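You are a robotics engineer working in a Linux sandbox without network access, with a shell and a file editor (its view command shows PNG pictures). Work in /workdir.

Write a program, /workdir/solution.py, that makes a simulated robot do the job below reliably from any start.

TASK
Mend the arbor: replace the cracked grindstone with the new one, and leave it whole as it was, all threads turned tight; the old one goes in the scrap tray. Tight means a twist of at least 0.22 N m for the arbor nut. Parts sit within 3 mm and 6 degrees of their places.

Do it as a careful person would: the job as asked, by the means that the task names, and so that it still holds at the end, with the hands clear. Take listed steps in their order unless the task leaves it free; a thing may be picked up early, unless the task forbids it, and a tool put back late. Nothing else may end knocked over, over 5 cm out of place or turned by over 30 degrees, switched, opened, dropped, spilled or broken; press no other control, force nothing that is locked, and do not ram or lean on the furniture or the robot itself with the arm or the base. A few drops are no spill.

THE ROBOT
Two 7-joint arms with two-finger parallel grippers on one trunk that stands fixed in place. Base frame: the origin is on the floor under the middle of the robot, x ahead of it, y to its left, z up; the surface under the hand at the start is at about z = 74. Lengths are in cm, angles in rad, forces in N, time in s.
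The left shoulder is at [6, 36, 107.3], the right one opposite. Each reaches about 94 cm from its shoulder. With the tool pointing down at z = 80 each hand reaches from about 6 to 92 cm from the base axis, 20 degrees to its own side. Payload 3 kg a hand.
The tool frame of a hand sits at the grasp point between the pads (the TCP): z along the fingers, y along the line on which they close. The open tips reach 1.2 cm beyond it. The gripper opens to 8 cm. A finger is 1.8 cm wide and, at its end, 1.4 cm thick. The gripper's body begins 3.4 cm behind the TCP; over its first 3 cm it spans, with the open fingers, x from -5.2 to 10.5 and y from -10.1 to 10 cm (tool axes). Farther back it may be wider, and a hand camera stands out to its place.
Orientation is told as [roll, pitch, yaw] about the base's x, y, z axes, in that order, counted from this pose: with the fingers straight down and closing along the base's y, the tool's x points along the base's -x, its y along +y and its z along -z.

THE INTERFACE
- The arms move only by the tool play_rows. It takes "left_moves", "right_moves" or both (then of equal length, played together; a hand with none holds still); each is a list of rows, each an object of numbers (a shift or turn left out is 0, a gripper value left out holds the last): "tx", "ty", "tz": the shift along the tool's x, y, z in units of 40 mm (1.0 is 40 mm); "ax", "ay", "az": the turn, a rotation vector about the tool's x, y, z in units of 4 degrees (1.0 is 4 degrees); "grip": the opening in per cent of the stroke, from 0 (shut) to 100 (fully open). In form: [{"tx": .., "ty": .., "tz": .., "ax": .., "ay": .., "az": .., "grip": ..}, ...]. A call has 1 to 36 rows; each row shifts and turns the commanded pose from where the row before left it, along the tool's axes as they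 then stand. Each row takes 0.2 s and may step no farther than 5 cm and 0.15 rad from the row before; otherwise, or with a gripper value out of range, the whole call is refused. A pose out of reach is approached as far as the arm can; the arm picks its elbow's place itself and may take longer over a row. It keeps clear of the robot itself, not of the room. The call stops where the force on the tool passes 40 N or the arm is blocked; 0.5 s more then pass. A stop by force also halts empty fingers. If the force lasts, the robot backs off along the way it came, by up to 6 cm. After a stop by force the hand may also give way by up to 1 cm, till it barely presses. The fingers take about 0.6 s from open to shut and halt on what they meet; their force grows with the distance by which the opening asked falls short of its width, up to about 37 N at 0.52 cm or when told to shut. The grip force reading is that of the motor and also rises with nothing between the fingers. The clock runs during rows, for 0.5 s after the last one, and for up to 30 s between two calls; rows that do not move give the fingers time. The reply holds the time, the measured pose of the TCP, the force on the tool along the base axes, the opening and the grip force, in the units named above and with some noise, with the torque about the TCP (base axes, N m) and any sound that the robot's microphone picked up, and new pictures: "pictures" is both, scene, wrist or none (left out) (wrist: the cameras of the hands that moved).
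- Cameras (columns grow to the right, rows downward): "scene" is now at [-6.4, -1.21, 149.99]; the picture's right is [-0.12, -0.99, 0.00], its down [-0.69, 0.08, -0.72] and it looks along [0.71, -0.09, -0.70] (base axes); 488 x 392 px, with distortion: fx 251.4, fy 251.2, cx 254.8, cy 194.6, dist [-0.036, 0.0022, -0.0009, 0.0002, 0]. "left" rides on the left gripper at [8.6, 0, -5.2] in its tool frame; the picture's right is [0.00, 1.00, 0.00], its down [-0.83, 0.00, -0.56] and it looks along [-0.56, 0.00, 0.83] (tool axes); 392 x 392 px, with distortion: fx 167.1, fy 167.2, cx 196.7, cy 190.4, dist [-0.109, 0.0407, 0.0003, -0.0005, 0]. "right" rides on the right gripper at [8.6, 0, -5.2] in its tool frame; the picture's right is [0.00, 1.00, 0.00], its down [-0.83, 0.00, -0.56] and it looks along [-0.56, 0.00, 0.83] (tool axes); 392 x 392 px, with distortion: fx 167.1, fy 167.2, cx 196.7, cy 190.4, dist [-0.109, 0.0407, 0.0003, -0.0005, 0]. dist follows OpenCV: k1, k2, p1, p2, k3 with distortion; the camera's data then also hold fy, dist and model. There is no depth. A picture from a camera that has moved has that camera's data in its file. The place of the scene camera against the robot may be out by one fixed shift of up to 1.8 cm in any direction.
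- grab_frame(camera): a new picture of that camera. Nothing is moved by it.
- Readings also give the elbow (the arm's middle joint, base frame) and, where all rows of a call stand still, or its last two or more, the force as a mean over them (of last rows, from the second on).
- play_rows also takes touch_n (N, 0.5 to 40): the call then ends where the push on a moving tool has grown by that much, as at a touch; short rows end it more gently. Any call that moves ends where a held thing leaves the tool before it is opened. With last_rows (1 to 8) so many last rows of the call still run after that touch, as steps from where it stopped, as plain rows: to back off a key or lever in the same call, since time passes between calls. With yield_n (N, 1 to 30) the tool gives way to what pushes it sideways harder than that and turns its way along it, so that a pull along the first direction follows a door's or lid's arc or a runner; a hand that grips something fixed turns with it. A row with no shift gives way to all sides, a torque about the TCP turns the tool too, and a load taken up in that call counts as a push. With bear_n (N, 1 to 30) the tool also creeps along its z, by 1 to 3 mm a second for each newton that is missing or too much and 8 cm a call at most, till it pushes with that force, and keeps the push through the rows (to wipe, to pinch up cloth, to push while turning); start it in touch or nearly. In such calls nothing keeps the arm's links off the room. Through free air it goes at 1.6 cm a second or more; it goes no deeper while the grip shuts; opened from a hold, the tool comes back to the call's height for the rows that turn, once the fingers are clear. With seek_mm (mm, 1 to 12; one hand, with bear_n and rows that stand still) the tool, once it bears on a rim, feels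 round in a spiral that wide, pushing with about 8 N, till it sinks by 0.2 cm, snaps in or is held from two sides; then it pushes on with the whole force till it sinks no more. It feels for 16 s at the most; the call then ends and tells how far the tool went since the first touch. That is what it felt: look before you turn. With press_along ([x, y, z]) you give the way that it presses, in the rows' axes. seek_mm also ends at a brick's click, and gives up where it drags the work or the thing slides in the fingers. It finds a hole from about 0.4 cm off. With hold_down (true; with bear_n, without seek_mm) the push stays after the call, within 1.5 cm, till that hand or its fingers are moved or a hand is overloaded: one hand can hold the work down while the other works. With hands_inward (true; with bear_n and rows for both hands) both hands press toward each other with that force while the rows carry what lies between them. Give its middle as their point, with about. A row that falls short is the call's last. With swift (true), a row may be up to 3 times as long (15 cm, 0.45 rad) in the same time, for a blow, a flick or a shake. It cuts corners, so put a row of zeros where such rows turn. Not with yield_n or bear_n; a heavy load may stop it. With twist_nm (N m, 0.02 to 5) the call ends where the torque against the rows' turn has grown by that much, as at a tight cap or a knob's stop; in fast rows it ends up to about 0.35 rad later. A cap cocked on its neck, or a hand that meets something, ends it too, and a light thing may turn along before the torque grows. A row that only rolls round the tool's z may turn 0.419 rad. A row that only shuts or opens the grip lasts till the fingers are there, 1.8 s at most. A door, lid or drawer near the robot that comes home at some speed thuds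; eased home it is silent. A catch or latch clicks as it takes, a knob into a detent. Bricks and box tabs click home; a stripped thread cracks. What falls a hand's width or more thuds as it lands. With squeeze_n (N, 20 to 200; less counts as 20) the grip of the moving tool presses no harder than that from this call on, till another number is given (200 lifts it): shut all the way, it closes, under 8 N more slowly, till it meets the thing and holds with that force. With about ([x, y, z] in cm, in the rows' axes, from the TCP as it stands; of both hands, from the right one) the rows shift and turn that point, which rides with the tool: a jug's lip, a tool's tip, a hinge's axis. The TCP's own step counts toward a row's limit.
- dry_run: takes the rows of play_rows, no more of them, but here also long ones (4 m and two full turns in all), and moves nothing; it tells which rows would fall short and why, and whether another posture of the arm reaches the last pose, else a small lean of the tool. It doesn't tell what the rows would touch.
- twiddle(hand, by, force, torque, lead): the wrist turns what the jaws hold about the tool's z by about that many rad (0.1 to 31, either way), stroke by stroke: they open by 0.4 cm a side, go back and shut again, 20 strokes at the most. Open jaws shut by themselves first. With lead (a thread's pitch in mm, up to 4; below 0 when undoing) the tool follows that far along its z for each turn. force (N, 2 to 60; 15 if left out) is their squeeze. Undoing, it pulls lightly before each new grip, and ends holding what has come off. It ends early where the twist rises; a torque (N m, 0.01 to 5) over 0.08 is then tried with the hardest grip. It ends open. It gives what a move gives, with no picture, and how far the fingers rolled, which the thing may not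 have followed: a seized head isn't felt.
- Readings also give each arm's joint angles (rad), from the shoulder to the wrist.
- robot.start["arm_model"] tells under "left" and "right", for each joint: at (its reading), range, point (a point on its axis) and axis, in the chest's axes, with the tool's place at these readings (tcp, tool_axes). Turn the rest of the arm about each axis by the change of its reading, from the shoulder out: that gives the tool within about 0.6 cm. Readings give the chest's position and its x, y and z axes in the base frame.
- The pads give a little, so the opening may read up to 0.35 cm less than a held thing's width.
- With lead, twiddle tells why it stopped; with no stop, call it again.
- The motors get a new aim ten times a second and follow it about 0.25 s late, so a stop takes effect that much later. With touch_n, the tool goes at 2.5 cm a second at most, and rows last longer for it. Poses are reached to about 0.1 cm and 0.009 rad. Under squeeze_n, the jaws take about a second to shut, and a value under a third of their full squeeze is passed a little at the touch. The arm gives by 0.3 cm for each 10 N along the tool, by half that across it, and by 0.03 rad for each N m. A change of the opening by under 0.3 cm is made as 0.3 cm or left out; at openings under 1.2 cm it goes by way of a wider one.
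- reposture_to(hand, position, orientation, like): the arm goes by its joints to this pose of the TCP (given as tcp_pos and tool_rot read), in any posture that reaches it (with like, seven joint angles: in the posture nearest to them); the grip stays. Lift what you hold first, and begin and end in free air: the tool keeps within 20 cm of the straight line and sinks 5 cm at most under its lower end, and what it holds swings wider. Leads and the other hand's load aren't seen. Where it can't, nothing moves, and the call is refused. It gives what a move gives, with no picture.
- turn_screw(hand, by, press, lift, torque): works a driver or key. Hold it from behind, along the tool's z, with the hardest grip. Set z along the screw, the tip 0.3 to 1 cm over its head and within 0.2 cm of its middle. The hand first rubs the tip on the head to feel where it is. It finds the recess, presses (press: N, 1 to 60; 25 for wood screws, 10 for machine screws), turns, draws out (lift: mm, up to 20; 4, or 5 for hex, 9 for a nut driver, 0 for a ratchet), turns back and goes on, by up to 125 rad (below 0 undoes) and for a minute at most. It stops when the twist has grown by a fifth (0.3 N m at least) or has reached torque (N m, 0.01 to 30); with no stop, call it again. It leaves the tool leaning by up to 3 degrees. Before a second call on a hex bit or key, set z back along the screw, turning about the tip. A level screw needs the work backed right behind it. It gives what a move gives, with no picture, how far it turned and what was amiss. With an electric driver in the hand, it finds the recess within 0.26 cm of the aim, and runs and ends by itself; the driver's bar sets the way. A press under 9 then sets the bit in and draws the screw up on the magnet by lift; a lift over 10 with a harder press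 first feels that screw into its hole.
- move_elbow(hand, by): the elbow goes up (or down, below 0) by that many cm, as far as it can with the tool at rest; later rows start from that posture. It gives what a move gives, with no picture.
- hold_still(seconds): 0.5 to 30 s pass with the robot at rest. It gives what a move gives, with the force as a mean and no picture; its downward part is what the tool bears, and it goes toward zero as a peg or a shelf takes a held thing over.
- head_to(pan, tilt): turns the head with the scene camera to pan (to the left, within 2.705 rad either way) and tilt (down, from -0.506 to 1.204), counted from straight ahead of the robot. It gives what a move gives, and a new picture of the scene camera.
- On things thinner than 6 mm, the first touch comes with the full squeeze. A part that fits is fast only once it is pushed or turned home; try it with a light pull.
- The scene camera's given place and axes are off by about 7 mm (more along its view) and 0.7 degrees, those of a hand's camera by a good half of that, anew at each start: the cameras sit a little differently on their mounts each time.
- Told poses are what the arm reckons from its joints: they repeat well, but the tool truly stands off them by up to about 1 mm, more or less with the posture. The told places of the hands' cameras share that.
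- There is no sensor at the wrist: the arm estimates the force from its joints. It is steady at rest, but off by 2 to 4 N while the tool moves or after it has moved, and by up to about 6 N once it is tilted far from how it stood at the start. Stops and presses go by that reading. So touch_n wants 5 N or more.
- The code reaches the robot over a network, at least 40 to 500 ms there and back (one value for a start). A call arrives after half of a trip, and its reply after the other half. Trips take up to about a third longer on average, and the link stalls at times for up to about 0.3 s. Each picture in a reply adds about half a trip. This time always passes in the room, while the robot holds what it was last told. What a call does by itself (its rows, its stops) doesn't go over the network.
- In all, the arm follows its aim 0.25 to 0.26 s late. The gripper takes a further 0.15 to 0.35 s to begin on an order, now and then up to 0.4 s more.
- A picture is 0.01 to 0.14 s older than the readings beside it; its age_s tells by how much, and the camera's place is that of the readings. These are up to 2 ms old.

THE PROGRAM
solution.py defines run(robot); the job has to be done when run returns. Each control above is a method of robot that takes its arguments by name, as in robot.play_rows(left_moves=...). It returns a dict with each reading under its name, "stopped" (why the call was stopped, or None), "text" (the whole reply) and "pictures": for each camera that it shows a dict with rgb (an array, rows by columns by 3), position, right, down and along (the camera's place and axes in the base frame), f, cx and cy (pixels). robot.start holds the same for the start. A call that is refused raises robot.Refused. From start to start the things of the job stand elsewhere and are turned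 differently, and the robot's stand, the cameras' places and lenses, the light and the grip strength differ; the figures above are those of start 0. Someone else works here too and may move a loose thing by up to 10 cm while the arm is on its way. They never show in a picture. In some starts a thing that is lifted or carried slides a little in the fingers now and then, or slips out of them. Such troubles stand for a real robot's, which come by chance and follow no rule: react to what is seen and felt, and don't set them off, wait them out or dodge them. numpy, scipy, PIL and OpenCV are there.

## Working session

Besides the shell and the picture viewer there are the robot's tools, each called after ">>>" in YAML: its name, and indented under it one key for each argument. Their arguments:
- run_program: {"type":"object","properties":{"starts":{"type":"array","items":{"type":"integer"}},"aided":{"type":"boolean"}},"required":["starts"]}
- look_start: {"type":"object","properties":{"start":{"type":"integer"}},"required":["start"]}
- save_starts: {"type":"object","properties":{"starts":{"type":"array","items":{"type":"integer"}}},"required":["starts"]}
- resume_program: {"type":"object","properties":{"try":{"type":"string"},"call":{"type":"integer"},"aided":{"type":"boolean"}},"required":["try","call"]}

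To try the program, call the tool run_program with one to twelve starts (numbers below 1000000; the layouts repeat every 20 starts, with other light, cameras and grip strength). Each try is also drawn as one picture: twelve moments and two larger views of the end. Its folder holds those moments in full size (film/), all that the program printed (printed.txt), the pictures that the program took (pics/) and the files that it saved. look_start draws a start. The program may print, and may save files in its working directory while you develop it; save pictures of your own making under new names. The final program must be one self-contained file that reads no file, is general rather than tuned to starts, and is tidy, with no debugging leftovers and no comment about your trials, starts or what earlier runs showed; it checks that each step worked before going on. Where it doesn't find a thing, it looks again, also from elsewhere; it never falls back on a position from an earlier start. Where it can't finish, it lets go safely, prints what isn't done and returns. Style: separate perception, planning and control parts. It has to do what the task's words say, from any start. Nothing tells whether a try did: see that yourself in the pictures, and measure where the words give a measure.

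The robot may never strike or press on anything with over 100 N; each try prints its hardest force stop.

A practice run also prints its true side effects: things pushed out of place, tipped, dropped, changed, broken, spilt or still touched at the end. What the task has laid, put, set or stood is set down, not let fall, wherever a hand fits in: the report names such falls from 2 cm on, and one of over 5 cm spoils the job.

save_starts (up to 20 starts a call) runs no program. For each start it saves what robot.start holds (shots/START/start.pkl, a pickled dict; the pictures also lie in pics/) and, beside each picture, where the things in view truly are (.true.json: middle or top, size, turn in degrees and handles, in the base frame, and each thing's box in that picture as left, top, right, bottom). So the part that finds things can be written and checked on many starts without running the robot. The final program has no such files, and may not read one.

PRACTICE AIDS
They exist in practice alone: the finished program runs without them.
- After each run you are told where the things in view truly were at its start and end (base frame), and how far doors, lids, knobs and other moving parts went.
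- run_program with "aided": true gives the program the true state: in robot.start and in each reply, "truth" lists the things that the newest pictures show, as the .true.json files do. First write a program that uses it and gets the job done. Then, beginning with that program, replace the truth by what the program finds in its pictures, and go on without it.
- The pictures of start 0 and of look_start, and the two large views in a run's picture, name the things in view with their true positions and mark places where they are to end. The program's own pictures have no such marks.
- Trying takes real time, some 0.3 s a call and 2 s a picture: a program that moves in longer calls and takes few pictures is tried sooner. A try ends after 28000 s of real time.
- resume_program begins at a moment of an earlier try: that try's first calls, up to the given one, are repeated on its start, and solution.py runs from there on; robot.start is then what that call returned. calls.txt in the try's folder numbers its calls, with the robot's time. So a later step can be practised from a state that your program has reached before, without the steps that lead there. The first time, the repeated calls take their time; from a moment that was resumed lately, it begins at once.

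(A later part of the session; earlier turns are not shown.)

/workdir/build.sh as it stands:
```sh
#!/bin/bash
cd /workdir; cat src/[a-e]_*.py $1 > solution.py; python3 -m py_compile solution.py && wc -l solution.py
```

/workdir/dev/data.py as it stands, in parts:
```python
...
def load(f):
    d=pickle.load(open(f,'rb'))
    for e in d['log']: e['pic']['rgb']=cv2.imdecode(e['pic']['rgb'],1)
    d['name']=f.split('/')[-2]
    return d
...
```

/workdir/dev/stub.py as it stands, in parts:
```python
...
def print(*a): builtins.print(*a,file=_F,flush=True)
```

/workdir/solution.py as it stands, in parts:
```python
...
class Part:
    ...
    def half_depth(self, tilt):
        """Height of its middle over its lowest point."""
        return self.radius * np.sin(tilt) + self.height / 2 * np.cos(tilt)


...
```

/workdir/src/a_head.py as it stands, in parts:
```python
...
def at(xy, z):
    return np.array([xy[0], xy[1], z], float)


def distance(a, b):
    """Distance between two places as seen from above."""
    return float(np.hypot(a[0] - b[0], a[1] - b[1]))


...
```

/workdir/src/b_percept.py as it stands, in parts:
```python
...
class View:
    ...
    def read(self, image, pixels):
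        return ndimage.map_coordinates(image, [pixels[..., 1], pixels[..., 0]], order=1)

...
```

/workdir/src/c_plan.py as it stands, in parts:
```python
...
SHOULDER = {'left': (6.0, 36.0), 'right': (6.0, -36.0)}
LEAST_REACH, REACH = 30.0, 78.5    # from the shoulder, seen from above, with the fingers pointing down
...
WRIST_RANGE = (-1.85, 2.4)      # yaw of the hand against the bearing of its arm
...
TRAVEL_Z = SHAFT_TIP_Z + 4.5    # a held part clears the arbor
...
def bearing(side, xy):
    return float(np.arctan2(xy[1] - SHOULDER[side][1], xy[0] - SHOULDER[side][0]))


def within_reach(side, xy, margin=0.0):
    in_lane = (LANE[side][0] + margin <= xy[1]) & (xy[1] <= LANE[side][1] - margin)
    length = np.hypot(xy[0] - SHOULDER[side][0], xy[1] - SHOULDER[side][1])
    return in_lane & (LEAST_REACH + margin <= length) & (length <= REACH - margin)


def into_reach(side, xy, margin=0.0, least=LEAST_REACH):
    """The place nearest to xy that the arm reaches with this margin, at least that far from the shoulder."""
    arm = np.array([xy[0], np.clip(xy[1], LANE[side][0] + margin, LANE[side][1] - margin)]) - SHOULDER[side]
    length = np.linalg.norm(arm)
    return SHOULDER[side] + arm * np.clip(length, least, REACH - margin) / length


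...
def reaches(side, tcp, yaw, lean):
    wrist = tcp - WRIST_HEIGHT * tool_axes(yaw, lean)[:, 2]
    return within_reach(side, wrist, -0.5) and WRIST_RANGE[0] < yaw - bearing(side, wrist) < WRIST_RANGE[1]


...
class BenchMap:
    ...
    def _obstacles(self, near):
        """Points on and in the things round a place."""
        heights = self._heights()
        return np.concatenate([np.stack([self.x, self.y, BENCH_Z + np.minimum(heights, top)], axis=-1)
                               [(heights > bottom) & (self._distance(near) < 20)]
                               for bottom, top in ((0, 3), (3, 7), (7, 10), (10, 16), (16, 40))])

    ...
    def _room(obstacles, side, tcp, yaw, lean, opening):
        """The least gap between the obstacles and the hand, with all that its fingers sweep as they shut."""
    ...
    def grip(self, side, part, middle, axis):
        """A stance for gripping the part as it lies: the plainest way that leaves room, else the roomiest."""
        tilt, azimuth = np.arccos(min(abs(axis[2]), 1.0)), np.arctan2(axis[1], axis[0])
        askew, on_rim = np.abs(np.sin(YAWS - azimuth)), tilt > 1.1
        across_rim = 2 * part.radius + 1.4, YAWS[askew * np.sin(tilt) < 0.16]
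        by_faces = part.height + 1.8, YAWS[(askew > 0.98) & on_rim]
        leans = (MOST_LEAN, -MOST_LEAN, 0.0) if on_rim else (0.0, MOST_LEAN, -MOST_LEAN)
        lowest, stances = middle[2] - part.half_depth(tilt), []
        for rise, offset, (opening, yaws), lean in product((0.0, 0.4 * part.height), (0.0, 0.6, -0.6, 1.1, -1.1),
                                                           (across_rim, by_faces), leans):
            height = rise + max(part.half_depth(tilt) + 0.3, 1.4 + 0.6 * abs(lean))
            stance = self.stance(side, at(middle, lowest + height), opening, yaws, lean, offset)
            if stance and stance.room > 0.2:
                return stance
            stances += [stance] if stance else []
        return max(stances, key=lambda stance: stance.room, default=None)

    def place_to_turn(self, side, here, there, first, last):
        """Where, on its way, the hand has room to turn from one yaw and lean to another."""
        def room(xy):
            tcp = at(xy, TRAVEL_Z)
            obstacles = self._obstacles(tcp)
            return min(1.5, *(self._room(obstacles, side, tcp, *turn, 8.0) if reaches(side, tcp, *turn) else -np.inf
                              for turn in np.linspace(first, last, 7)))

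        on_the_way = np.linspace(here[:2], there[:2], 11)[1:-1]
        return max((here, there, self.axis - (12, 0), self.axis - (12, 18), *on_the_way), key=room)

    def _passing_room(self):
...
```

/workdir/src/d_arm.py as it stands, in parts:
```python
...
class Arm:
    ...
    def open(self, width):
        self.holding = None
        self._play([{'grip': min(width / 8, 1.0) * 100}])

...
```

```bash
cd /workdir && for s in 31 67; do echo "== $s"; awk '/## DROP/{buf=""} {buf=buf"\n"$0} END{print buf}' runs/058_start$s/notes.txt | grep -v " de " | cut -c1-230 | tail -16; done; echo == 45; awk '/## DROP/{buf=""} {buf=buf"\n"$0} END{print buf}' runs/058_start45/notes.txt | grep -E "##|close_on|STOP|lower" | cut -c1-170 | head -14; echo; grep -n -B6 "!! slip" runs/058_start67/notes.txt | grep -v hover | cut -c1-220 | head -30
```

```text
== 31
223    find_part spacer sleeve [ 39.09 -24.5   74.  ] 1.50 -> None
223    take_level right spacer sleeve [ 39.09 -24.5   74.  ] Stance[ 39.09 -24.5   75.4 ] yaw 0.0 lean 0.00 open 4.0 room 2.3 -> False
225    find_part spacer sleeve [ 39.1  -24.53  74.  ] 14 -> None
228    hover right Stance[ 40.09 -24.5   91.1 ] yaw 0.0 lean 0.00 open 8.0 room 9.3 -> None
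230    hover right Stance[ 41.09 -30.5   91.1 ] yaw 0.0 lean 0.00 open 8.0 room 12.2 -> None
232    hover right Stance[ 46.09 -24.5   91.1 ] yaw 0.0 lean 0.00 open 8.0 room 8.3 -> None
234    hover right Stance[ 41.09 -18.5   91.1 ] yaw 0.0 lean 0.00 open 8.0 room 5.7 -> None
236    hover right Stance[ 34.09 -24.5   91.1 ] yaw 0.0 lean 0.00 open 8.0 room 12.9 -> None
237    fit_pose spacer sleeve [ 39.09 -24.5   74.  ] -> [[ 38.33 -24.57  75.17],[-0.03 -1.    0.04]]
237 ## truth [([38.2, -24.5, 75.1], 90)] rel [ -8.16 -13.55] Stance[ 38.33 -24.57  75.69] yaw 1.5 lean 0.42 open 3.6 room 1.7
237 > retrieve right spacer sleeve [ 38.33 -24.57  75.17] [-0.03 -1.    0.04]
240    STOP stopped in row 6 (right hand): the arm was blocked; the commanded pose is now the measured [36.14, -20.76, 91.07]
240 !! Trouble the right arm met something on its way in hover [('right', array([ 36.14, -20.76,  91.07]), 3.97, 'stopped in row 6 (right hand): the arm was blocked; the commanded pose is now the measured one'), ('left', array([ 4
241 strokes
241 END twist grasp []
241 END 470.0 elbow [-43.91] cpu 28.7063898
== 67
638    hover right Stance[ 72.96 -46.52  76.7 ] yaw -1.2 lean 0.00 open 6.6 room 2.6 -> None
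639    is_bare [ 72.96 -46.52  74.  ] 3.80 -> True
641    lower 76.70 -> 1.20
641    lay right new grindstone [ 72.96 -46.52  74.  ] -> False
645    hover right Stance[ 52.96 -43.02  76.7 ] yaw 0.3 lean 0.00 open 6.6 room 2.3 -> None
646    is_bare [ 52.96 -43.02  74.  ] 3.80 -> True
649    lower 76.70 -> 1.11
649    lay right new grindstone [ 52.96 -43.02  74.  ] -> False
653    hover right Stance[ 48.46 -27.52  76.7 ] yaw 0.4 lean 0.00 open 6.6 room 2.4 -> None
654    is_bare [ 48.46 -27.52  74.  ] 3.80 -> True
657    lower 76.70 -> 0.94
660    find_part new grindstone [ 48.46 -27.52  74.  ] 4 -> [ 48.71 -27.5   74.  ]
660    lay right new grindstone [ 48.46 -27.52  74.  ] -> True
662 strokes
662 END twist grasp []
662 END 1182.5 elbow [-49.3] cpu 96.629602882
== 45
772 ## DROP arbor nut at [-3.29 14.94]
775 ## truth [([45.0, 1.8, 76.1], 90)]
792 ## truth [([45.0, 1.8, 76.1], 90)] rel [-1.38 12.67] Stance[44.29  2.38 76.9 ] yaw -0.7 lean -0.42 open 4.8 room -0.7
796    lower 76.90 -> 1.57
806    close_on arbor nut False gap 0.00 -> False
820 ## truth [([44.8, 1.6, 76.1], 90)] rel [-1.7  12.45] Stance[44.81  1.45 76.49] yaw -0.5 lean 0.42 open 4.8 room -0.7
825    lower 76.49 -> -0.11
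830    close_on arbor nut False gap 3.65 -> False
847 ## truth [([45.3, 1.3, 76.1], 90)] rel [-1.  12.2] Stance[45.79  1.73 76.46] yaw 1.1 lean -0.42 open 3.3 room -0.7
851    lower 76.46 -> 1.99
858    close_on arbor nut False gap 0.00 -> False
872 ## truth [([45.9, 1.0, 76.1], 90)] rel [-0.42 11.9 ] Stance[45.69 -0.13 76.8 ] yaw 1.2 lean -0.42 open 3.3 room -0.7
877    lower 76.80 -> 1.15
883    close_on arbor nut False gap 1.76 -> False

23-146 > retrieve right arbor nut [ 60.53 -15.69  74.88] [-0.03 -0.02  1.  ]
25-151    lower 76.31 -> -0.13
26-157    close_on arbor nut False gap 3.30 -> True
27-159    STOP stopped in row 7 (right hand): the held thing left the tool; the commanded pose is now the [55.08, -20.28, 91.05]
28-159     ['heard: thud']
--
33-169    find_part arbor nut [ 51.09 -21.75  74.  ] 1.50 -> [ 51.01 -21.74  74.  ]
34-173    lower 75.40 -> 0.05
35-181    take_level right arbor nut [ 51.09 -21.75  74.  ] Stance[ 51.09 -21.75  75.4 ] yaw 0.4 lean 0.00 open 5.2 room 2.0 -> True
37-184    is_bare [ 55.46 -27.02  74.  ] 2.70 -> True
38-186    STOP stopped in row 6 (right hand): the held thing left the tool; the commanded pose is now the [55.52, -27.03, 76.88]
39:186 !! slip arbor nut [-10.96 -11.02   2.88] gap 2.35 ['g', 'lay', 'g', 'lower', 'move']
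--
44-200    lower 75.40 -> 0.02
45-208    take_level right arbor nut [ 55.51 -26.97  74.  ] Stance[ 55.51 -26.97  75.4 ] yaw 0.0 lean 0.00 open 5.2 room 3.9 -> True
47-210    is_bare [ 55.46 -27.02  74.  ] 2.70 -> True
48-211    STOP stopped in row 7 (right hand): the held thing left the tool; the commanded pose is now the [55.44, -27.08, 82.19]
49-211     ['heard: thud']
50:211 !! slip arbor nut [-11.04 -11.07   8.19] gap 2.35 ['park', 'g', 'lay', 'go', 'move']
```

```bash
cd /workdir && awk '/## DROP/{buf=""} {buf=buf"\n"$0} END{print buf}' runs/058_start67/notes.txt | grep -E "##|STOP|!!|retrieve|close_on" | cut -c1-230 | tail -8; grep -B3 -A1 "STOP.*block" runs/058_start67/notes.txt | cut -c1-200; tail -5 runs/058_start31/calls.txt; cat > dev/t_block.py <<'EOF'


def run(robot):
    print('\n'.join(l for l in robot.start['text'].split('\n') if not l.startswith(('left', 'chest', 'head'))))
EOF
./build.sh dev/t_block.py
```

```text
548 ## DROP new grindstone at [-4.7  4.8]
555    close_on new grindstone True gap 0.95 -> False
558 ## truth []
582 ## truth [] rel [ 1.06 34.99] Stance[67.54 18.98 76.71] yaw 1.7 lean 0.42 open 7.0 room 0.9
582 > retrieve right new grindstone [67.54 18.98 76.41] [-0.08  0.08  0.99]
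593    close_on new grindstone False gap 5.51 -> True
596    STOP stopped in row 4 (right hand): the arm was blocked (forearm on something outside); the com [54.62, -15.62, 91.05]
596 !! Trouble the right arm met something on its way in hover [('right', array([ 54.62, -15.62,  91.05]), 5.51, 'stopped in row 4 (right hand): the arm was blocked (forearm on something outside); the commanded pose is now the mea
584    hover right Stance[67.54 18.98 76.71] yaw 1.7 lean 0.42 open 7.0 room 0.9 -> None
587    lower 76.71 -> 0.02
593    close_on new grindstone False gap 5.51 -> True
596    STOP stopped in row 4 (right hand): the arm was blocked (forearm on something outside); the com [54.62, -15.62, 91.05]
596 !! Trouble the right arm met something on its way in hover [('right', array([ 54.62, -15.62,  91.05]), 5.51, 'stopped in row 4 (right hand): the arm was blocked (forearm on something outside); the
237 452.7 s play_rows
238 463.5 s play_rows
239 466.8 s play_rows
240 468.9 s play_rows
241 470.0 s play_rows
1198 solution.py
```

>>> resume_program:
  try: "058_start31"
  call: 240

```text
start 31: the program ran to its end; ended at 469 s after 0 calls; force stops 0; side effects: none; picture: runs/059_start31/film.png
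truly, at the start (base frame, cm): new grindstone middle [44.1, -32.2, 75.2], turned 71.0 degrees; steel flange middle [46.5, -11.0, 83.8], turned -90.0 degrees; spacer sleeve middle [46.5, -11.0, 85.0], turned -90.0 degrees; arbor nut middle [46.5, -11.0, 86.4], turned -90.0 degrees; cracked grindstone middle [46.5, -11.0, 82.1], turned -90.0 degrees; arbor tray top [41.7, 10.4, 74.4], turned -60.0 degrees; leaflet middle [64.5, -8.2, 87.3], turned -93.0 degrees; scrap tray middle [41.7, 10.4, 75.5], turned -60.0 degrees; dressing stick middle [54.5, 28.5, 74.8], turned -4.0 degrees; polish bar middle [39.0, 28.5, 74.8], turned 3.0 degrees
truly, at the end (base frame, cm): steel flange middle [46.5, -11.0, 80.5], turned -90.0 degrees; new grindstone middle [44.1, -32.2, 75.2], turned 71.0 degrees; steel flange middle [46.5, -11.0, 83.9], turned -90.0 degrees; spacer sleeve middle [38.2, -24.5, 75.1], turned -1.0 degrees; arbor nut middle [34.0, -2.0, 74.7], turned 165.0 degrees; cracked grindstone middle [46.5, -11.0, 82.2], turned -90.0 degrees; arbor tray top [40.8, 12.4, 74.4], turned -66.0 degrees; leaflet middle [64.5, -8.2, 87.3], turned -93.0 degrees; brown mailer right outer wall middle [39.7, 48.5, 74.1], turned to -0.0 degrees (shut 90.0, open 0.0); brown mailer middle [39.7, 62.0, 74.1], turned -90.0 degrees; brown mailer right back ear middle [49.1, 49.9, 74.1], turned to 0.0 degrees (shut 90.0, open 0.0); brown mailer back wall middle [49.3, 62.0, 74.1], turned to -0.0 degrees (shut 90.0, open 0.0); scrap tray middle [40.8, 12.4, 75.5], turned -66.0 degrees; brown mailer right wall top middle [39.7, 44.5, 74.1], turned to 0.0 degrees (shut 90.0, open 0.0); brown mailer right front ear middle [30.3, 49.9, 74.1], turned to -0.0 degrees (shut 90.0, open 0.0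); brown mailer front wall middle [30.2, 62.0, 74.1], turned to -0.0 degrees (shut 90.0, open 0.0)
truly, parts that move: brown mailer right inner wall turns from 90 (shut) to 0 (open) degrees: 0 at the start, 0 to 0 on the way, 0 at the end; brown mailer right wall top turns from 90 (shut) to 0 (open) degrees: 0 at the start, 0 to 0 on the way, 0 at the end; brown mailer right back ear turns from 90 (shut) to 0 (open) degrees: 0 at the start, 0 to 0 on the way, 0 at the end; brown mailer right outer wall turns from 90 (shut) to 0 (open) degrees: -0 at the start, -0 to -0 on the way, -0 at the end; brown mailer right lid wing turns from 90 (shut) to 0 (open) degrees: 0 at the start, 0 to 0 on the way, 0 at the end; brown mailer right front ear turns from 90 (shut) to 0 (open) degrees: -0 at the start, -0 to -0 on the way, -0 at the end; brown mailer back wall turns from 90 (shut) to 0 (open) degrees: -0 at the start, -0 to -0 on the way, -0 at the end; brown mailer front wall turns from 90 (shut) to 0 (open) degrees: -0 at the start, -0 to -0 on the way, -0 at the end
t: 468.9
right_tcp_pos: [36.15, -20.76, 91.05]
right_tool_rot: [-0.002, -0.419, 1.503]
right_force: [-2.5, -2.2, 0.1]
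right_moment: [0.32, -0.24, 0.0]
right_finger_gap: 3.97
right_grasp_force: 0.1
right_joint angles: [0.89, -0.424, -0.555, 3.007, 0.475, 0.36, -1.581]
right_elbow: [5.18, -43.9, 139.01]
right joints allow a turn about the tool's z of: [4.014, -2.967]
the right forearm leant on something, up to 14 N
stops so far: 1
stopped in row 6 (right hand): the arm was blocked; the commanded pose is now the measured one
```

```bash
cd /workdir && python3 - <<'EOF'
def sub(p,a,b):
    s=open(p).read(); assert s.count(a)==1,(p,a,s.count(a)); open(p,'w').write(s.replace(a,b))
P='src/c_plan.py'
sub(P,'''    return within_reach(side, wrist, -0.5) and WRIST_RANGE[0] < yaw - bearing(side, wrist) < WRIST_RANGE[1]
''','''    folded = distance(wrist, SHOULDER[side]) < LEAST_REACH - 0.5 + 12 * abs(lean)
    twisted = not WRIST_RANGE[0] < yaw - bearing(side, wrist) < WRIST_RANGE[1]
    return within_reach(side, wrist, -0.5) and not folded and not twisted
''')
sub(P,'''        """Where, on its way, the hand has room to turn from one yaw and lean to another."""
        def room(xy):
            tcp = at(xy, TRAVEL_Z)
            obstacles = self._obstacles(tcp)
            return min(1.5, *(self._room(obstacles, side, tcp, *turn, 8.0) if reaches(side, tcp, *turn) else -np.inf
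                              for turn in np.linspace(first, last, 7)))

        on_the_way = np.linspace(here[:2], there[:2], 11)[1:-1]
        return max((here, there, self.axis - (12, 0), self.axis - (12, 18), *on_the_way), key=room)
''','''        """Where the hand has room to turn from one yaw and lean to another, going as short a way leaned as it can."""
        def merit(xy):
            tcp = at(xy, TRAVEL_Z)
            obstacles = self._obstacles(tcp)
            rooms = [self._room(obstacles, side, tcp, *turn, 8.0) if reaches(side, tcp, *turn) else -np.inf
                     for turn in np.linspace(first, last, 7)]
            return min(1.5, *rooms) - 0.03 * (abs(first[1]) * distance(here, xy) + abs(last[1]) * distance(xy, there))

        on_the_way = np.linspace(here[:2], there[:2], 11)[1:-1]
        beside = [into_reach(side, end, 6.0, LEAST_REACH + 14) for end in (here, there)]
        return max((here, there, self.axis - (12, 0), self.axis - (12, 18), *on_the_way, *beside), key=merit)
''')
EOF
./build.sh "dev/trace.py dev/inject.py"; awk 'length>120' src/*.py
```

```text
1322 solution.py
```

>>> run_program:
  starts: [31,67,48,53,66,70]
  aided: true

```text
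start 31: the program ran to its end; ended at 1452 s after 775 calls; force stops 0; side effects: arbor flange1 was dropped, not set down; arbor nut was dropped, not set down; picture: runs/060_start31/film.png
truly, at the start (base frame, cm): new grindstone middle [44.1, -32.2, 75.2], turned 71.0 degrees; steel flange middle [46.5, -11.0, 83.8], turned -90.0 degrees; spacer sleeve middle [46.5, -11.0, 85.0], turned -90.0 degrees; arbor nut middle [46.5, -11.0, 86.4], turned -90.0 degrees; cracked grindstone middle [46.5, -11.0, 82.1], turned -90.0 degrees; arbor tray top [41.7, 10.4, 74.4], turned -60.0 degrees; leaflet middle [64.5, -8.2, 87.3], turned -93.0 degrees; scrap tray middle [41.7, 10.4, 75.5], turned -60.0 degrees; dressing stick middle [54.5, 28.5, 74.8], turned -4.0 degrees; polish bar middle [39.0, 28.5, 74.8], turned 3.0 degrees
truly, at the end (base frame, cm): new grindstone middle [46.5, -11.0, 82.1], turned 172.0 degrees; steel flange middle [46.5, -11.0, 83.8], turned -83.0 degrees; spacer sleeve middle [46.5, -11.0, 85.0], turned 102.0 degrees; arbor nut middle [46.5, -11.0, 86.4], turned -134.0 degrees; cracked grindstone middle [41.4, 11.3, 75.6], turned 149.0 degrees; arbor tray top [41.3, 11.2, 74.4], turned -57.0 degrees; brown mailer right outer wall middle [39.7, 48.5, 74.1], turned to -0.0 degrees (shut 90.0, open 0.0); brown mailer middle [39.7, 62.0, 74.1], turned -90.0 degrees; brown mailer right back ear middle [49.1, 49.9, 74.1], turned to 0.0 degrees (shut 90.0, open 0.0); brown mailer back wall middle [49.3, 62.0, 74.1], turned to -0.0 degrees (shut 90.0, open 0.0); brown mailer right wall top middle [39.7, 44.5, 74.1], turned to 0.0 degrees (shut 90.0, open 0.0); brown mailer right front ear middle [30.3, 49.9, 74.1], turned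 to -0.0 degrees (shut 90.0, open 0.0); brown mailer front wall middle [30.2, 62.0, 74.1], turned to -0.0 degrees (shut 90.0, open 0.0); brown mailer right inner wall middle [39.7, 40.6, 74.1], turned to 0.0 degrees (shut 90.0, open 0.0); brown mailer right lid wing middle [58.7, 50.6, 74.1], turned to 0.0 degrees (shut 90.0, open 0.0); brown mailer lid middle [58.7, 62.0, 74.1], turned to -0.0 degrees (shut 90.0, open 0.0)
truly, parts that move: brown mailer right inner wall turns from 90 (shut) to 0 (open) degrees: 0 at the start, 0 to 0 on the way, 0 at the end; brown mailer right wall top turns from 90 (shut) to 0 (open) degrees: 0 at the start, 0 to 0 on the way, 0 at the end; brown mailer right back ear turns from 90 (shut) to 0 (open) degrees: 0 at the start, 0 to 0 on the way, 0 at the end; brown mailer right outer wall turns from 90 (shut) to 0 (open) degrees: -0 at the start, -0 to -0 on the way, -0 at the end; brown mailer right lid wing turns from 90 (shut) to 0 (open) degrees: 0 at the start, 0 to 0 on the way, 0 at the end; brown mailer right front ear turns from 90 (shut) to 0 (open) degrees: -0 at the start, -0 to -0 on the way, -0 at the end; brown mailer back wall turns from 90 (shut) to 0 (open) degrees: -0 at the start, -0 to -0 on the way, -0 at the end; brown mailer front wall turns from 90 (shut) to 0 (open) degrees: -0 at the start, -0 to -0 on the way, -0 at the end
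The arbor nut slipped from the fingers and is fetched again.
The spacer sleeve slipped from the fingers and is fetched again.
The steel flange slipped from the fingers and is fetched again.
The cracked grindstone slipped from the fingers and is fetched again.
The new grindstone slipped from the fingers and is fetched again.
The steel flange slipped from the fingers and is fetched again.
The spacer sleeve slipped from the fingers and is fetched again.
The arbor nut slipped from the fingers and is fetched again.
The arbor is mended.

start 67: the program ran to its end; ended at 2017 s after 1048 calls; force stops 0; side effects: arbor spacer on the floor; arbor flange1 was dropped, not set down; arbor nut was dropped, not set down; picture: runs/060_start67/film.png
truly, at the start (base frame, cm): new grindstone middle [63.1, -39.1, 75.2], turned -15.0 degrees; steel flange middle [66.5, -16.0, 83.8], turned -90.0 degrees; arbor nut middle [66.5, -16.0, 86.4], turned -90.0 degrees; cracked grindstone middle [66.5, -16.0, 82.1], turned -90.0 degrees; arbor tray top [55.8, -5.5, 74.4], turned -100.0 degrees; scrap tray middle [55.8, -5.5, 75.5], turned -100.0 degrees; polish bar middle [59.0, 23.5, 74.8], turned 3.0 degrees
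truly, at the end (base frame, cm): new grindstone middle [66.6, -16.0, 82.2], turned 126.0 degrees; steel flange middle [66.5, -16.1, 83.9], turned 81.0 degrees; arbor nut middle [55.6, -27.0, 74.7], turned 24.0 degrees; cracked grindstone middle [55.9, -5.1, 75.6], turned -119.0 degrees; arbor tray top [55.7, -5.1, 74.4], turned -99.0 degrees; leaflet middle [86.3, -17.7, 87.3], turned -90.0 degrees; brown mailer front wall middle [50.2, 57.0, 74.1], turned to -0.0 degrees (shut 90.0, open 0.0); brown mailer right front ear middle [50.3, 44.9, 74.1], turned to -0.0 degrees (shut 90.0, open 0.0); brown mailer left front ear middle [50.3, 69.1, 74.1], turned to -0.0 degrees (shut 90.0, open 0.0); brown mailer middle [59.8, 57.0, 74.1], turned -90.0 degrees; brown mailer right outer wall middle [59.8, 43.5, 74.1], turned to -0.0 degrees (shut 90.0, open 0.0); brown mailer right wall top middle [59.8, 39.5, 74.1], turned to 0.0 degrees (shut 90.0, open 0.0); brown mailer left outer wall middle [59.8, 70.5, 74.1], turned to -0.0 degrees (shut 90.0, open 0.0); brown mailer right inner wall middle [59.8, 35.6, 74.1], turned to 0.0 degrees (shut 90.0, open 0.0); brown mailer left wall top middle [59.8, 74.5, 74.1], turned to 0.0 degrees (shut 90.0, open 0.0)
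truly, parts that move: brown mailer right inner wall turns from 90 (shut) to 0 (open) degrees: 0 at the start, 0 to 0 on the way, 0 at the end; brown mailer right front ear turns from 90 (shut) to 0 (open) degrees: -0 at the start, -0 to -0 on the way, -0 at the end; brown mailer right wall top turns from 90 (shut) to 0 (open) degrees: 0 at the start, 0 to 0 on the way, 0 at the end; brown mailer right outer wall turns from 90 (shut) to 0 (open) degrees: -0 at the start, -0 to -0 on the way, -0 at the end; brown mailer front wall turns from 90 (shut) to 0 (open) degrees: -0 at the start, -0 to -0 on the way, -0 at the end; brown mailer left front ear turns from 90 (shut) to 0 (open) degrees: -0 at the start, -0 to -0 on the way, -0 at the end; brown mailer left outer wall turns from 90 (shut) to 0 (open) degrees: -0 at the start, -0 to -0 on the way, -0 at the end; brown mailer left wall top turns from 90 (shut) to 0 (open) degrees: 0 at the start, 0 to 0 on the way, 0 at the end
The arbor nut slipped from the fingers and is fetched again.
The spacer sleeve slipped from the fingers and is fetched again.
The steel flange slipped from the fingers and is fetched again.
The steel flange slipped from the fingers and is fetched again.
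The steel flange slipped from the fingers and is fetched again.
The steel flange slipped from the fingers and is fetched again.
The cracked grindstone slipped from the fingers and is fetched again.
The cracked grindstone slipped from the fingers and is fetched again.
The new grindstone slipped from the fingers and is fetched again.
The steel flange slipped from the fingers and is fetched again.
The spacer sleeve slipped from the fingers and is fetched again.
The spacer sleeve slipped from the fingers and is fetched again.
Stopped: the spacer sleeve is not to be seen. Not done: put on the spacer sleeve; put on the arbor nut and turn it tight; see that the cracked grindstone is still in the scrap tray; take the hands away.

start 48: the program ran to its end; ended at 1085 s after 614 calls; force stops 0; side effects: arbor flange1 on the floor; picture: runs/060_start48/film.png
truly, at the start (base frame, cm): new grindstone middle [60.2, -17.8, 75.2], turned -120.0 degrees; steel flange middle [76.5, -11.0, 83.8], turned -90.0 degrees; arbor nut middle [76.5, -11.0, 86.4], turned -90.0 degrees; cracked grindstone middle [76.5, -11.0, 82.1], turned -90.0 degrees; arbor tray top [61.6, -4.3, 74.4], turned -98.0 degrees; scrap tray middle [61.6, -4.3, 75.5], turned -98.0 degrees
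truly, at the end (base frame, cm): steel flange middle [76.6, -11.0, 80.5], turned -91.0 degrees; new grindstone middle [60.2, -17.8, 75.2], turned -120.0 degrees; spacer sleeve middle [68.5, -24.6, 74.7], turned -61.0 degrees; arbor nut middle [76.4, -26.6, 74.7], turned -96.0 degrees; cracked grindstone middle [76.6, -11.0, 82.2], turned -91.0 degrees; arbor tray top [61.3, -4.1, 74.4], turned -97.0 degrees; scrap tray middle [61.3, -4.1, 75.5], turned -97.0 degrees; polish bar middle [69.0, 28.5, 74.8], turned 3.0 degrees
truly, parts that move: brown mailer right front ear turns from 90 (shut) to 0 (open) degrees: -0 at the start, -0 to -0 on the way, -0 at the end; brown mailer front wall turns from 90 (shut) to 0 (open) degrees: -0 at the start, -0 to -0 on the way, -0 at the end; brown mailer left front ear turns from 90 (shut) to 0 (open) degrees: -0 at the start, -0 to -0 on the way, -0 at the end; brown mailer right inner wall turns from 90 (shut) to 0 (open) degrees: 0 at the start, 0 to 0 on the way, 0 at the end; brown mailer right wall top turns from 90 (shut) to 0 (open) degrees: 0 at the start, 0 to 0 on the way, 0 at the end; brown mailer right outer wall turns from 90 (shut) to 0 (open) degrees: -0 at the start, -0 to -0 on the way, -0 at the end; brown mailer right back ear turns from 90 (shut) to 0 (open) degrees: 0 at the start, 0 to 0 on the way, 0 at the end
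The arbor nut slipped from the fingers and is fetched again.
The arbor nut slipped from the fingers and is fetched again.
The arbor nut slipped from the fingers and is fetched again.
The spacer sleeve slipped from the fingers and is fetched again.
The steel flange slipped from the fingers and is fetched again.
Stopped: the steel flange is not to be seen. Not done: take off the steel flange; lay the cracked grindstone in the scrap tray; put on the new grindstone; put on the steel flange; put on the spacer sleeve; put on the arbor nut and turn it tight; see that the cracked grindstone is still in the scrap tray; take the hands away.

start 53: the program ran to its end; ended at 974 s after 440 calls; force stops 0; side effects: arbor worn on the floor; arbor worn was dropped, not set down; picture: runs/060_start53/film.png
truly, at the start (base frame, cm): new grindstone middle [74.1, -27.6, 75.2], turned -179.0 degrees; steel flange middle [76.5, -11.0, 83.8], turned -90.0 degrees; spacer sleeve middle [76.5, -11.0, 85.0], turned -90.0 degrees; arbor nut middle [76.5, -11.0, 86.4], turned -90.0 degrees; cracked grindstone middle [76.5, -11.0, 82.1], turned -90.0 degrees; arbor tray top [81.2, 10.5, 74.4], turned -112.0 degrees; polish bar middle [69.0, 28.5, 74.8], turned 3.0 degrees; scrap tray middle [81.2, 10.5, 75.5], turned -112.0 degrees
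truly, at the end (base frame, cm): steel flange middle [76.5, -11.0, 80.5], turned -90.0 degrees; new grindstone middle [74.0, -27.6, 75.2], turned -179.0 degrees; steel flange middle [64.9, -32.1, 74.4], turned -58.0 degrees; spacer sleeve middle [65.5, -22.0, 74.7], turned -142.0 degrees; arbor nut middle [65.5, 0.0, 74.7], turned -85.0 degrees; cracked grindstone middle [14.4, -22.5, 1.2], turned 153.0 degrees; arbor tray top [81.2, 10.5, 74.4], turned -112.0 degrees; leaflet middle [106.0, -7.1, 87.3], turned -105.0 degrees; brown mailer right front ear middle [60.3, 49.9, 74.1], turned to -0.0 degrees (shut 90.0, open 0.0); brown mailer front wall middle [60.2, 62.0, 74.1], turned to -0.0 degrees (shut 90.0, open 0.0); scrap tray middle [81.2, 10.5, 75.5], turned -112.0 degrees; brown mailer left front ear middle [60.3, 74.1, 74.1], turned to -0.0 degrees (shut 90.0, open 0.0)
truly, parts that move: brown mailer right inner wall turns from 90 (shut) to 0 (open) degrees: 0 at the start, 0 to 0 on the way, 0 at the end; brown mailer right front ear turns from 90 (shut) to 0 (open) degrees: -0 at the start, -0 to -0 on the way, -0 at the end; brown mailer right wall top turns from 90 (shut) to 0 (open) degrees: 0 at the start, 0 to 0 on the way, 0 at the end; brown mailer right outer wall turns from 90 (shut) to 0 (open) degrees: -0 at the start, -0 to -0 on the way, -0 at the end; brown mailer front wall turns from 90 (shut) to 0 (open) degrees: -0 at the start, -0 to -0 on the way, -0 at the end; brown mailer left front ear turns from 90 (shut) to 0 (open) degrees: -0 at the start, -0 to -0 on the way, -0 at the end
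The arbor nut slipped from the fingers and is fetched again.
The spacer sleeve slipped from the fingers and is fetched again.
The steel flange slipped from the fingers and is fetched again.
The cracked grindstone slipped from the fingers and is fetched again.
Stopped: the cracked grindstone is not to be seen. Not done: lay the cracked grindstone in the scrap tray; put on the new grindstone; put on the steel flange; put on the spacer sleeve; put on the arbor nut and turn it tight; see that the cracked grindstone is still in the scrap tray; take the hands away.

start 66: the program ran to its end; ended at 1465 s after 718 calls; force stops 0; side effects: arbor spacer on the floor; arbor flange1 was dropped, not set down; arbor nut was dropped, not set down; picture: runs/060_start66/film.png
truly, at the start (base frame, cm): new grindstone middle [55.2, -17.2, 75.2], turned -78.0 degrees; steel flange middle [66.5, -11.0, 83.8], turned -90.0 degrees; spacer sleeve middle [66.5, -11.0, 85.0], turned -90.0 degrees; arbor nut middle [66.5, -11.0, 86.4], turned -90.0 degrees; cracked grindstone middle [66.5, -11.0, 82.1], turned -90.0 degrees; arbor tray top [64.8, 9.0, 74.4], turned -108.0 degrees; polish bar middle [59.0, 28.5, 74.8], turned 3.0 degrees; dressing stick middle [74.5, 28.5, 74.8], turned -4.0 degrees; scrap tray middle [64.8, 9.0, 75.5], turned -108.0 degrees; brown mailer right inner wall middle [59.8, 40.6, 74.1], turned to 0.0 degrees (shut 90.0, open 0.0); brown mailer right wall top middle [59.8, 44.5, 74.1], turned to 0.0 degrees (shut 90.0, open 0.0); brown mailer right outer wall middle [59.8, 48.5, 74.1], turned to -0.0 degrees (shut 90.0, open 0.0)
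truly, at the end (base frame, cm): new grindstone middle [66.4, -11.0, 82.2], turned -110.0 degrees; steel flange middle [66.5, -11.1, 83.9], turned 174.0 degrees; spacer sleeve middle [113.8, 94.4, 1.1], turned -59.0 degrees; arbor nut middle [64.0, -26.4, 74.7], turned 144.0 degrees; cracked grindstone middle [64.9, 9.1, 75.6], turned -122.0 degrees; arbor tray top [64.9, 9.1, 74.4], turned -109.0 degrees; leaflet middle [86.9, -8.3, 87.3], turned -94.0 degrees; brown mailer right front ear middle [50.3, 49.9, 74.1], turned to -0.0 degrees (shut 90.0, open 0.0); brown mailer front wall middle [50.2, 62.0, 74.1], turned to -0.0 degrees (shut 90.0, open 0.0); brown mailer right outer wall middle [59.8, 48.5, 74.1], turned to -0.0 degrees (shut 90.0, open 0.0); brown mailer middle [59.8, 62.0, 74.1], turned -90.0 degrees; brown mailer right wall top middle [59.8, 44.5, 74.1], turned to 0.0 degrees (shut 90.0, open 0.0); brown mailer left front ear middle [50.3, 74.1, 74.1], turned to -0.0 degrees (shut 90.0, open 0.0); brown mailer right inner wall middle [59.8, 40.6, 74.1], turned to 0.0 degrees (shut 90.0, open 0.0); brown mailer left outer wall middle [59.8, 75.5, 74.1], turned to -0.0 degrees (shut 90.0, open 0.0)
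truly, parts that move: brown mailer right inner wall turns from 90 (shut) to 0 (open) degrees: 0 at the start, 0 to 0 on the way, 0 at the end; brown mailer right wall top turns from 90 (shut) to 0 (open) degrees: 0 at the start, 0 to 0 on the way, 0 at the end; brown mailer right outer wall turns from 90 (shut) to 0 (open) degrees: -0 at the start, -0 to -0 on the way, -0 at the end; brown mailer right front ear turns from 90 (shut) to 0 (open) degrees: -0 at the start, -0 to -0 on the way, -0 at the end; brown mailer right back ear turns from 90 (shut) to 0 (open) degrees: 0 at the start, 0 to 0 on the way, 0 at the end; brown mailer front wall turns from 90 (shut) to 0 (open) degrees: -0 at the start, -0 to -0 on the way, -0 at the end; brown mailer left front ear turns from 90 (shut) to 0 (open) degrees: -0 at the start, -0 to -0 on the way, -0 at the end; brown mailer left outer wall turns from 90 (shut) to 0 (open) degrees: -0 at the start, -0 to -0 on the way, -0 at the end
The arbor nut slipped from the fingers and is fetched again.
The spacer sleeve slipped from the fingers and is fetched again.
The steel flange slipped from the fingers and is fetched again.
The cracked grindstone slipped from the fingers and is fetched again.
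The new grindstone slipped from the fingers and is fetched again.
The steel flange slipped from the fingers and is fetched again.
The spacer sleeve slipped from the fingers and is fetched again.
The spacer sleeve slipped from the fingers and is fetched again.
Stopped: there is no room for the hand at the spacer sleeve. Not done: put on the spacer sleeve; put on the arbor nut and turn it tight; see that the cracked grindstone is still in the scrap tray; take the hands away.

start 70: the program ran to its end; ended at 956 s after 504 calls; force stops 0; side effects: arbor worn on the floor; arbor worn was dropped, not set down; picture: runs/060_start70/film.png
truly, at the start (base frame, cm): new grindstone middle [70.7, -23.3, 75.2], turned 148.0 degrees; steel flange middle [66.5, -11.0, 83.8], turned -90.0 degrees; spacer sleeve middle [66.5, -11.0, 85.0], turned -90.0 degrees; arbor nut middle [66.5, -11.0, 86.4], turned -90.0 degrees; cracked grindstone middle [66.5, -11.0, 82.1], turned -90.0 degrees; arbor tray top [59.5, 11.1, 74.4], turned -107.0 degrees; scrap tray middle [59.5, 11.1, 75.5], turned -107.0 degrees; polish bar middle [59.0, 28.5, 74.8], turned 3.0 degrees; dressing stick middle [74.5, 28.5, 74.8], turned -4.0 degrees; brown mailer right inner wall middle [59.7, 40.6, 74.1], turned to 0.0 degrees (shut 90.0, open 0.0); brown mailer right wall top middle [59.7, 44.5, 74.1], turned to 0.0 degrees (shut 90.0, open 0.0)
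truly, at the end (base frame, cm): 
truly, parts that move: brown mailer right inner wall turns from 90 (shut) to 0 (open) degrees: 0 at the start, 0 to 0 on the way, 0 at the end; brown mailer right wall top turns from 90 (shut) to 0 (open) degrees: 0 at the start, 0 to 0 on the way, 0 at the end; brown mailer right front ear turns from 90 (shut) to 0 (open) degrees: -0 at the start, -0 to -0 on the way, -0 at the end; brown mailer right outer wall turns from 90 (shut) to 0 (open) degrees: -0 at the start, -0 to -0 on the way, -0 at the end; brown mailer front wall turns from 90 (shut) to 0 (open) degrees: -0 at the start, -0 to -0 on the way, -0 at the end; brown mailer right back ear turns from 90 (shut) to 0 (open) degrees: 0 at the start, 0 to 0 on the way, 0 at the end; brown mailer left front ear turns from 90 (shut) to 0 (open) degrees: -0 at the start, -0 to -0 on the way, -0 at the end; brown mailer left outer wall turns from 90 (shut) to 0 (open) degrees: -0 at the start, -0 to -0 on the way, -0 at the end
The arbor nut slipped from the fingers and is fetched again.
The spacer sleeve slipped from the fingers and is fetched again.
The steel flange slipped from the fingers and is fetched again.
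The cracked grindstone slipped from the fingers and is fetched again.
Stopped: the cracked grindstone is not to be seen. Not done: lay the cracked grindstone in the scrap tray; put on the new grindstone; put on the steel flange; put on the spacer sleeve; put on the arbor nut and turn it tight; see that the cracked grindstone is still in the scrap tray; take the hands away.
```

```bash
cd /workdir && for s in 67 48 53 66 70; do echo "== $s"; awk '/## DROP/{buf=""} {buf=buf"\n"$0} END{print buf}' runs/060_start$s/notes.txt | grep -E "##|STOP|!!|close_on|heard|lower|fit_pose.*\]\]|is_bare" | cut -c1-190 | head -14; done; grep -c STOP.*block runs/060_*/notes.txt
```

```text
== 67
711 ## DROP spacer sleeve at [-0.89 -3.72]
717    lower 85.70 -> -0.03
718    close_on spacer sleeve True gap 0.95 -> False
721 ## truth []
1047 !! Trouble the spacer sleeve is not to be seen in search_for [('right', array([ 82.83, -46.18,  91.15]), 3.94, None), ('left', array([ 42.05,  54.99, 109.96]), 7.99, None)]
== 48
335 ## DROP steel flange at [-3.19 -3.17]
341    lower 84.80 -> 0.05
342    close_on steel flange True gap 0.95 -> False
345 ## truth [([98.9, -54.5, 1.9], 90)]
472    fit_pose steel flange [100.95 -21.17  75.33] -> [[102.94 -20.68  78.51],[ 0.08 -0.98  0.18]]
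472 ## truth [([98.9, -54.5, 1.9], 90)] rel [26.42 -9.6 ] None
472 !! OutOfReach a part or its place is out of the right arm's reach in hover [('right', array([ 82.45, -23.45,  91.15]), 5.6, None), ('left', array([ 41.95,  55.  , 110.04]), 8.01, None)]
476 ## truth []
613 !! Trouble the steel flange is not to be seen in search_for [('right', array([ 50.02, -33.98, 109.92]), 5.6, None), ('left', array([51.47, -3.01, 91.03]), 8.01, None)]
== 53
294 ## DROP cracked grindstone at [-2.61 -2.33]
300    lower 83.60 -> -0.04
301    close_on cracked grindstone True gap 0.97 -> False
304 ## truth [([14.4, -22.5, 1.2], 180)]
440 !! Trouble the cracked grindstone is not to be seen in search_for [('right', array([ 83.23, -29.34,  91.1 ]), 7.37, None), ('left', array([ 42.08,  55.02, 110.02]), 8.01, None)]
== 66
539 ## DROP spacer sleeve at [-1.2  14.69]
554    fit_pose spacer sleeve [65.43  3.72 74.4 ] -> [[65.53  3.67 74.98],[-0.07  0.    1.  ]]
554 ## truth [([65.4, 3.6, 75.1], 0)] rel [-1.01 14.68] Stance[65.6   4.77 76.16] yaw 1.5 lean 0.00 open 3.6 room 0.2
559    lower 76.16 -> 0.06
565    close_on spacer sleeve False gap 1.96 -> True
570    is_bare [ 55.46 -21.96  74.  ] 2.10 -> True
572 !! slip spacer sleeve [-11.12 -10.98   1.76] gap 0.0 ['retrieve', 'lay_anyhow', 'g', 'lower', 'move']
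573     ['heard: thud']
576 ## truth [([113.8, 94.4, 1.1], 90)]
717    fit_pose spacer sleeve [ 90.46 -29.46  74.77] -> [[ 92.46 -29.38  76.06],[0.07 0.97 0.21]]
717 ## truth [([113.8, 94.4, 1.1], 90)] rel [ 25.92 -18.37] Stance[ 91.36 -29.49  77.04] yaw 0.1 lean 0.42 open 3.2 room -4.9
717 !! Trouble there is no room for the hand at the spacer sleeve in retrieve [('right', array([ 83.42, -40.  ,  91.05]), 4.0, None), ('left', array([ 42.05,  55.04, 109.96]), 8.0, None)]
== 70
310 ## DROP cracked grindstone at [-0.35  1.43]
316    lower 83.60 -> 0.12
317    close_on cracked grindstone True gap 0.97 -> False
320 ## truth []
504 !! Trouble the cracked grindstone is not to be seen in search_for [('right', array([ 83.42, -41.04,  91.13]), 7.45, None), ('left', array([ 41.98,  55.  , 110.02]), 8.0, None)]
runs/060_start31/notes.txt:0
runs/060_start48/notes.txt:0
runs/060_start53/notes.txt:0
runs/060_start66/notes.txt:0
runs/060_start67/notes.txt:0
runs/060_start70/notes.txt:0
```

```bash
cd /workdir && ./build.sh && cd dev && python3 - <<'EOF'
from ds import *
F=pickle.load(open('/tmp/F.pkl','rb')); R=pickle.load(open('/tmp/R.pkl','rb'))
d=[]
for i,(f,r) in enumerate(zip(F,R)):
    if r is None: continue
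    b=max(r,key=lambda x:x[0]+x[2])
    if b[0]+b[2]>1.78: d.append((round(float(np.abs(b[3][:2]-f['guess'][:2]).max()),2),round(b[0]+b[2],2),round(b[3][2],1),i,f['part'].name[-6:]))
print(sorted(d,reverse=True)[:8]); print(sorted(d,key=lambda x:-x[2])[:6])
EOF
cd ..; grep -h -B1 "fit_pose.*\]\]" runs/060_start48/notes.txt runs/060_start66/notes.txt | grep " de " | tail -12
```

```text
1198 solution.py
[(2.0, np.float64(2.03), np.float64(0.0), 91, 'dstone'), (1.89, np.float64(2.33), np.float64(0.2), 226, 'dstone'), (1.87, np.float64(2.04), np.float64(0.0), 163, 'dstone'), (1.66, np.float64(2.4), np.float64(1.1), 184, 'dstone'), (1.55, np.float64(2.46), np.float64(2.6), 176, 'dstone'), (1.53, np.float64(2.6), np.float64(0.0), 221, 'dstone'), (1.51, np.float64(2.42), np.float64(2.6), 128, 'dstone'), (1.38, np.float64(2.74), np.float64(0.1), 196, 'dstone')]
[(1.51, np.float64(2.42), np.float64(2.6), 128, 'dstone'), (1.55, np.float64(2.46), np.float64(2.6), 176, 'dstone'), (0.93, np.float64(2.21), np.float64(2.6), 222, 'sleeve'), (1.66, np.float64(2.4), np.float64(1.1), 184, 'dstone'), (0.36, np.float64(2.22), np.float64(1.1), 207, 'sleeve'), (0.95, np.float64(2.19), np.float64(0.6), 2, 'sleeve')]
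147    de 1.37 [73.48 -7.8   0.04  1.2  -3.13]
177    de 1.44 [71.97 -8.21  0.    1.2   3.1 ]
206    de 1.12 [69.64 -7.78  0.01  1.2  -3.05]
277    de 0.99 [56.96 -4.68  0.3   1.27 -0.01]
472    de 1.37 [102.94 -20.68   2.56   1.39  -1.49]
183    de 1.19 [65.34  3.93  0.    1.24  0.85]
265    de 1.31 [60.84  2.2   0.    1.2  -2.03]
412    de 1.07 [ 60.28 -12.09   0.     1.2   -3.05]
554    de 1.12 [65.5   3.67  0.02  1.21  0.86]
717    de 1.25 [ 92.46 -29.38   0.83   1.36   1.5 ]
```

```bash
cd /workdir && python3 - <<'EOF'
p='src/c_plan.py'; s=open(p).read()
a='''        lowest, stances = middle[2] - part.half_depth(tilt), []
        for rise, offset, (opening, yaws), lean in product((0.0, 0.4 * part.height), (0.0, 0.6, -0.6, 1.1, -1.1),
                                                           (across_rim, by_faces), leans):
'''
b='''        offsets = np.array([0.0, 0.6, -0.6, 1.0, -1.0]) * (0.5 + 0.21 * part.radius)    # more squeezes the part out
        lowest, stances = middle[2] - part.half_depth(tilt), []
        for rise, offset, (opening, yaws), lean in product((0.0, 0.4 * part.height), offsets,
                                                           (across_rim, by_faces), leans):
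'''
assert a in s; open(p,'w').write(s.replace(a,b))
EOF
./build.sh; awk 'length>120' solution.py; python3 -m pyflakes solution.py 2>&1 | head; md5sum solution.py; cp solution.py dev/cand_a.py
```

```text
1199 solution.py
python3.13: No module named pyflakes
af99d4475c2733a5ef8e0d3fb2ee6b78  solution.py
```

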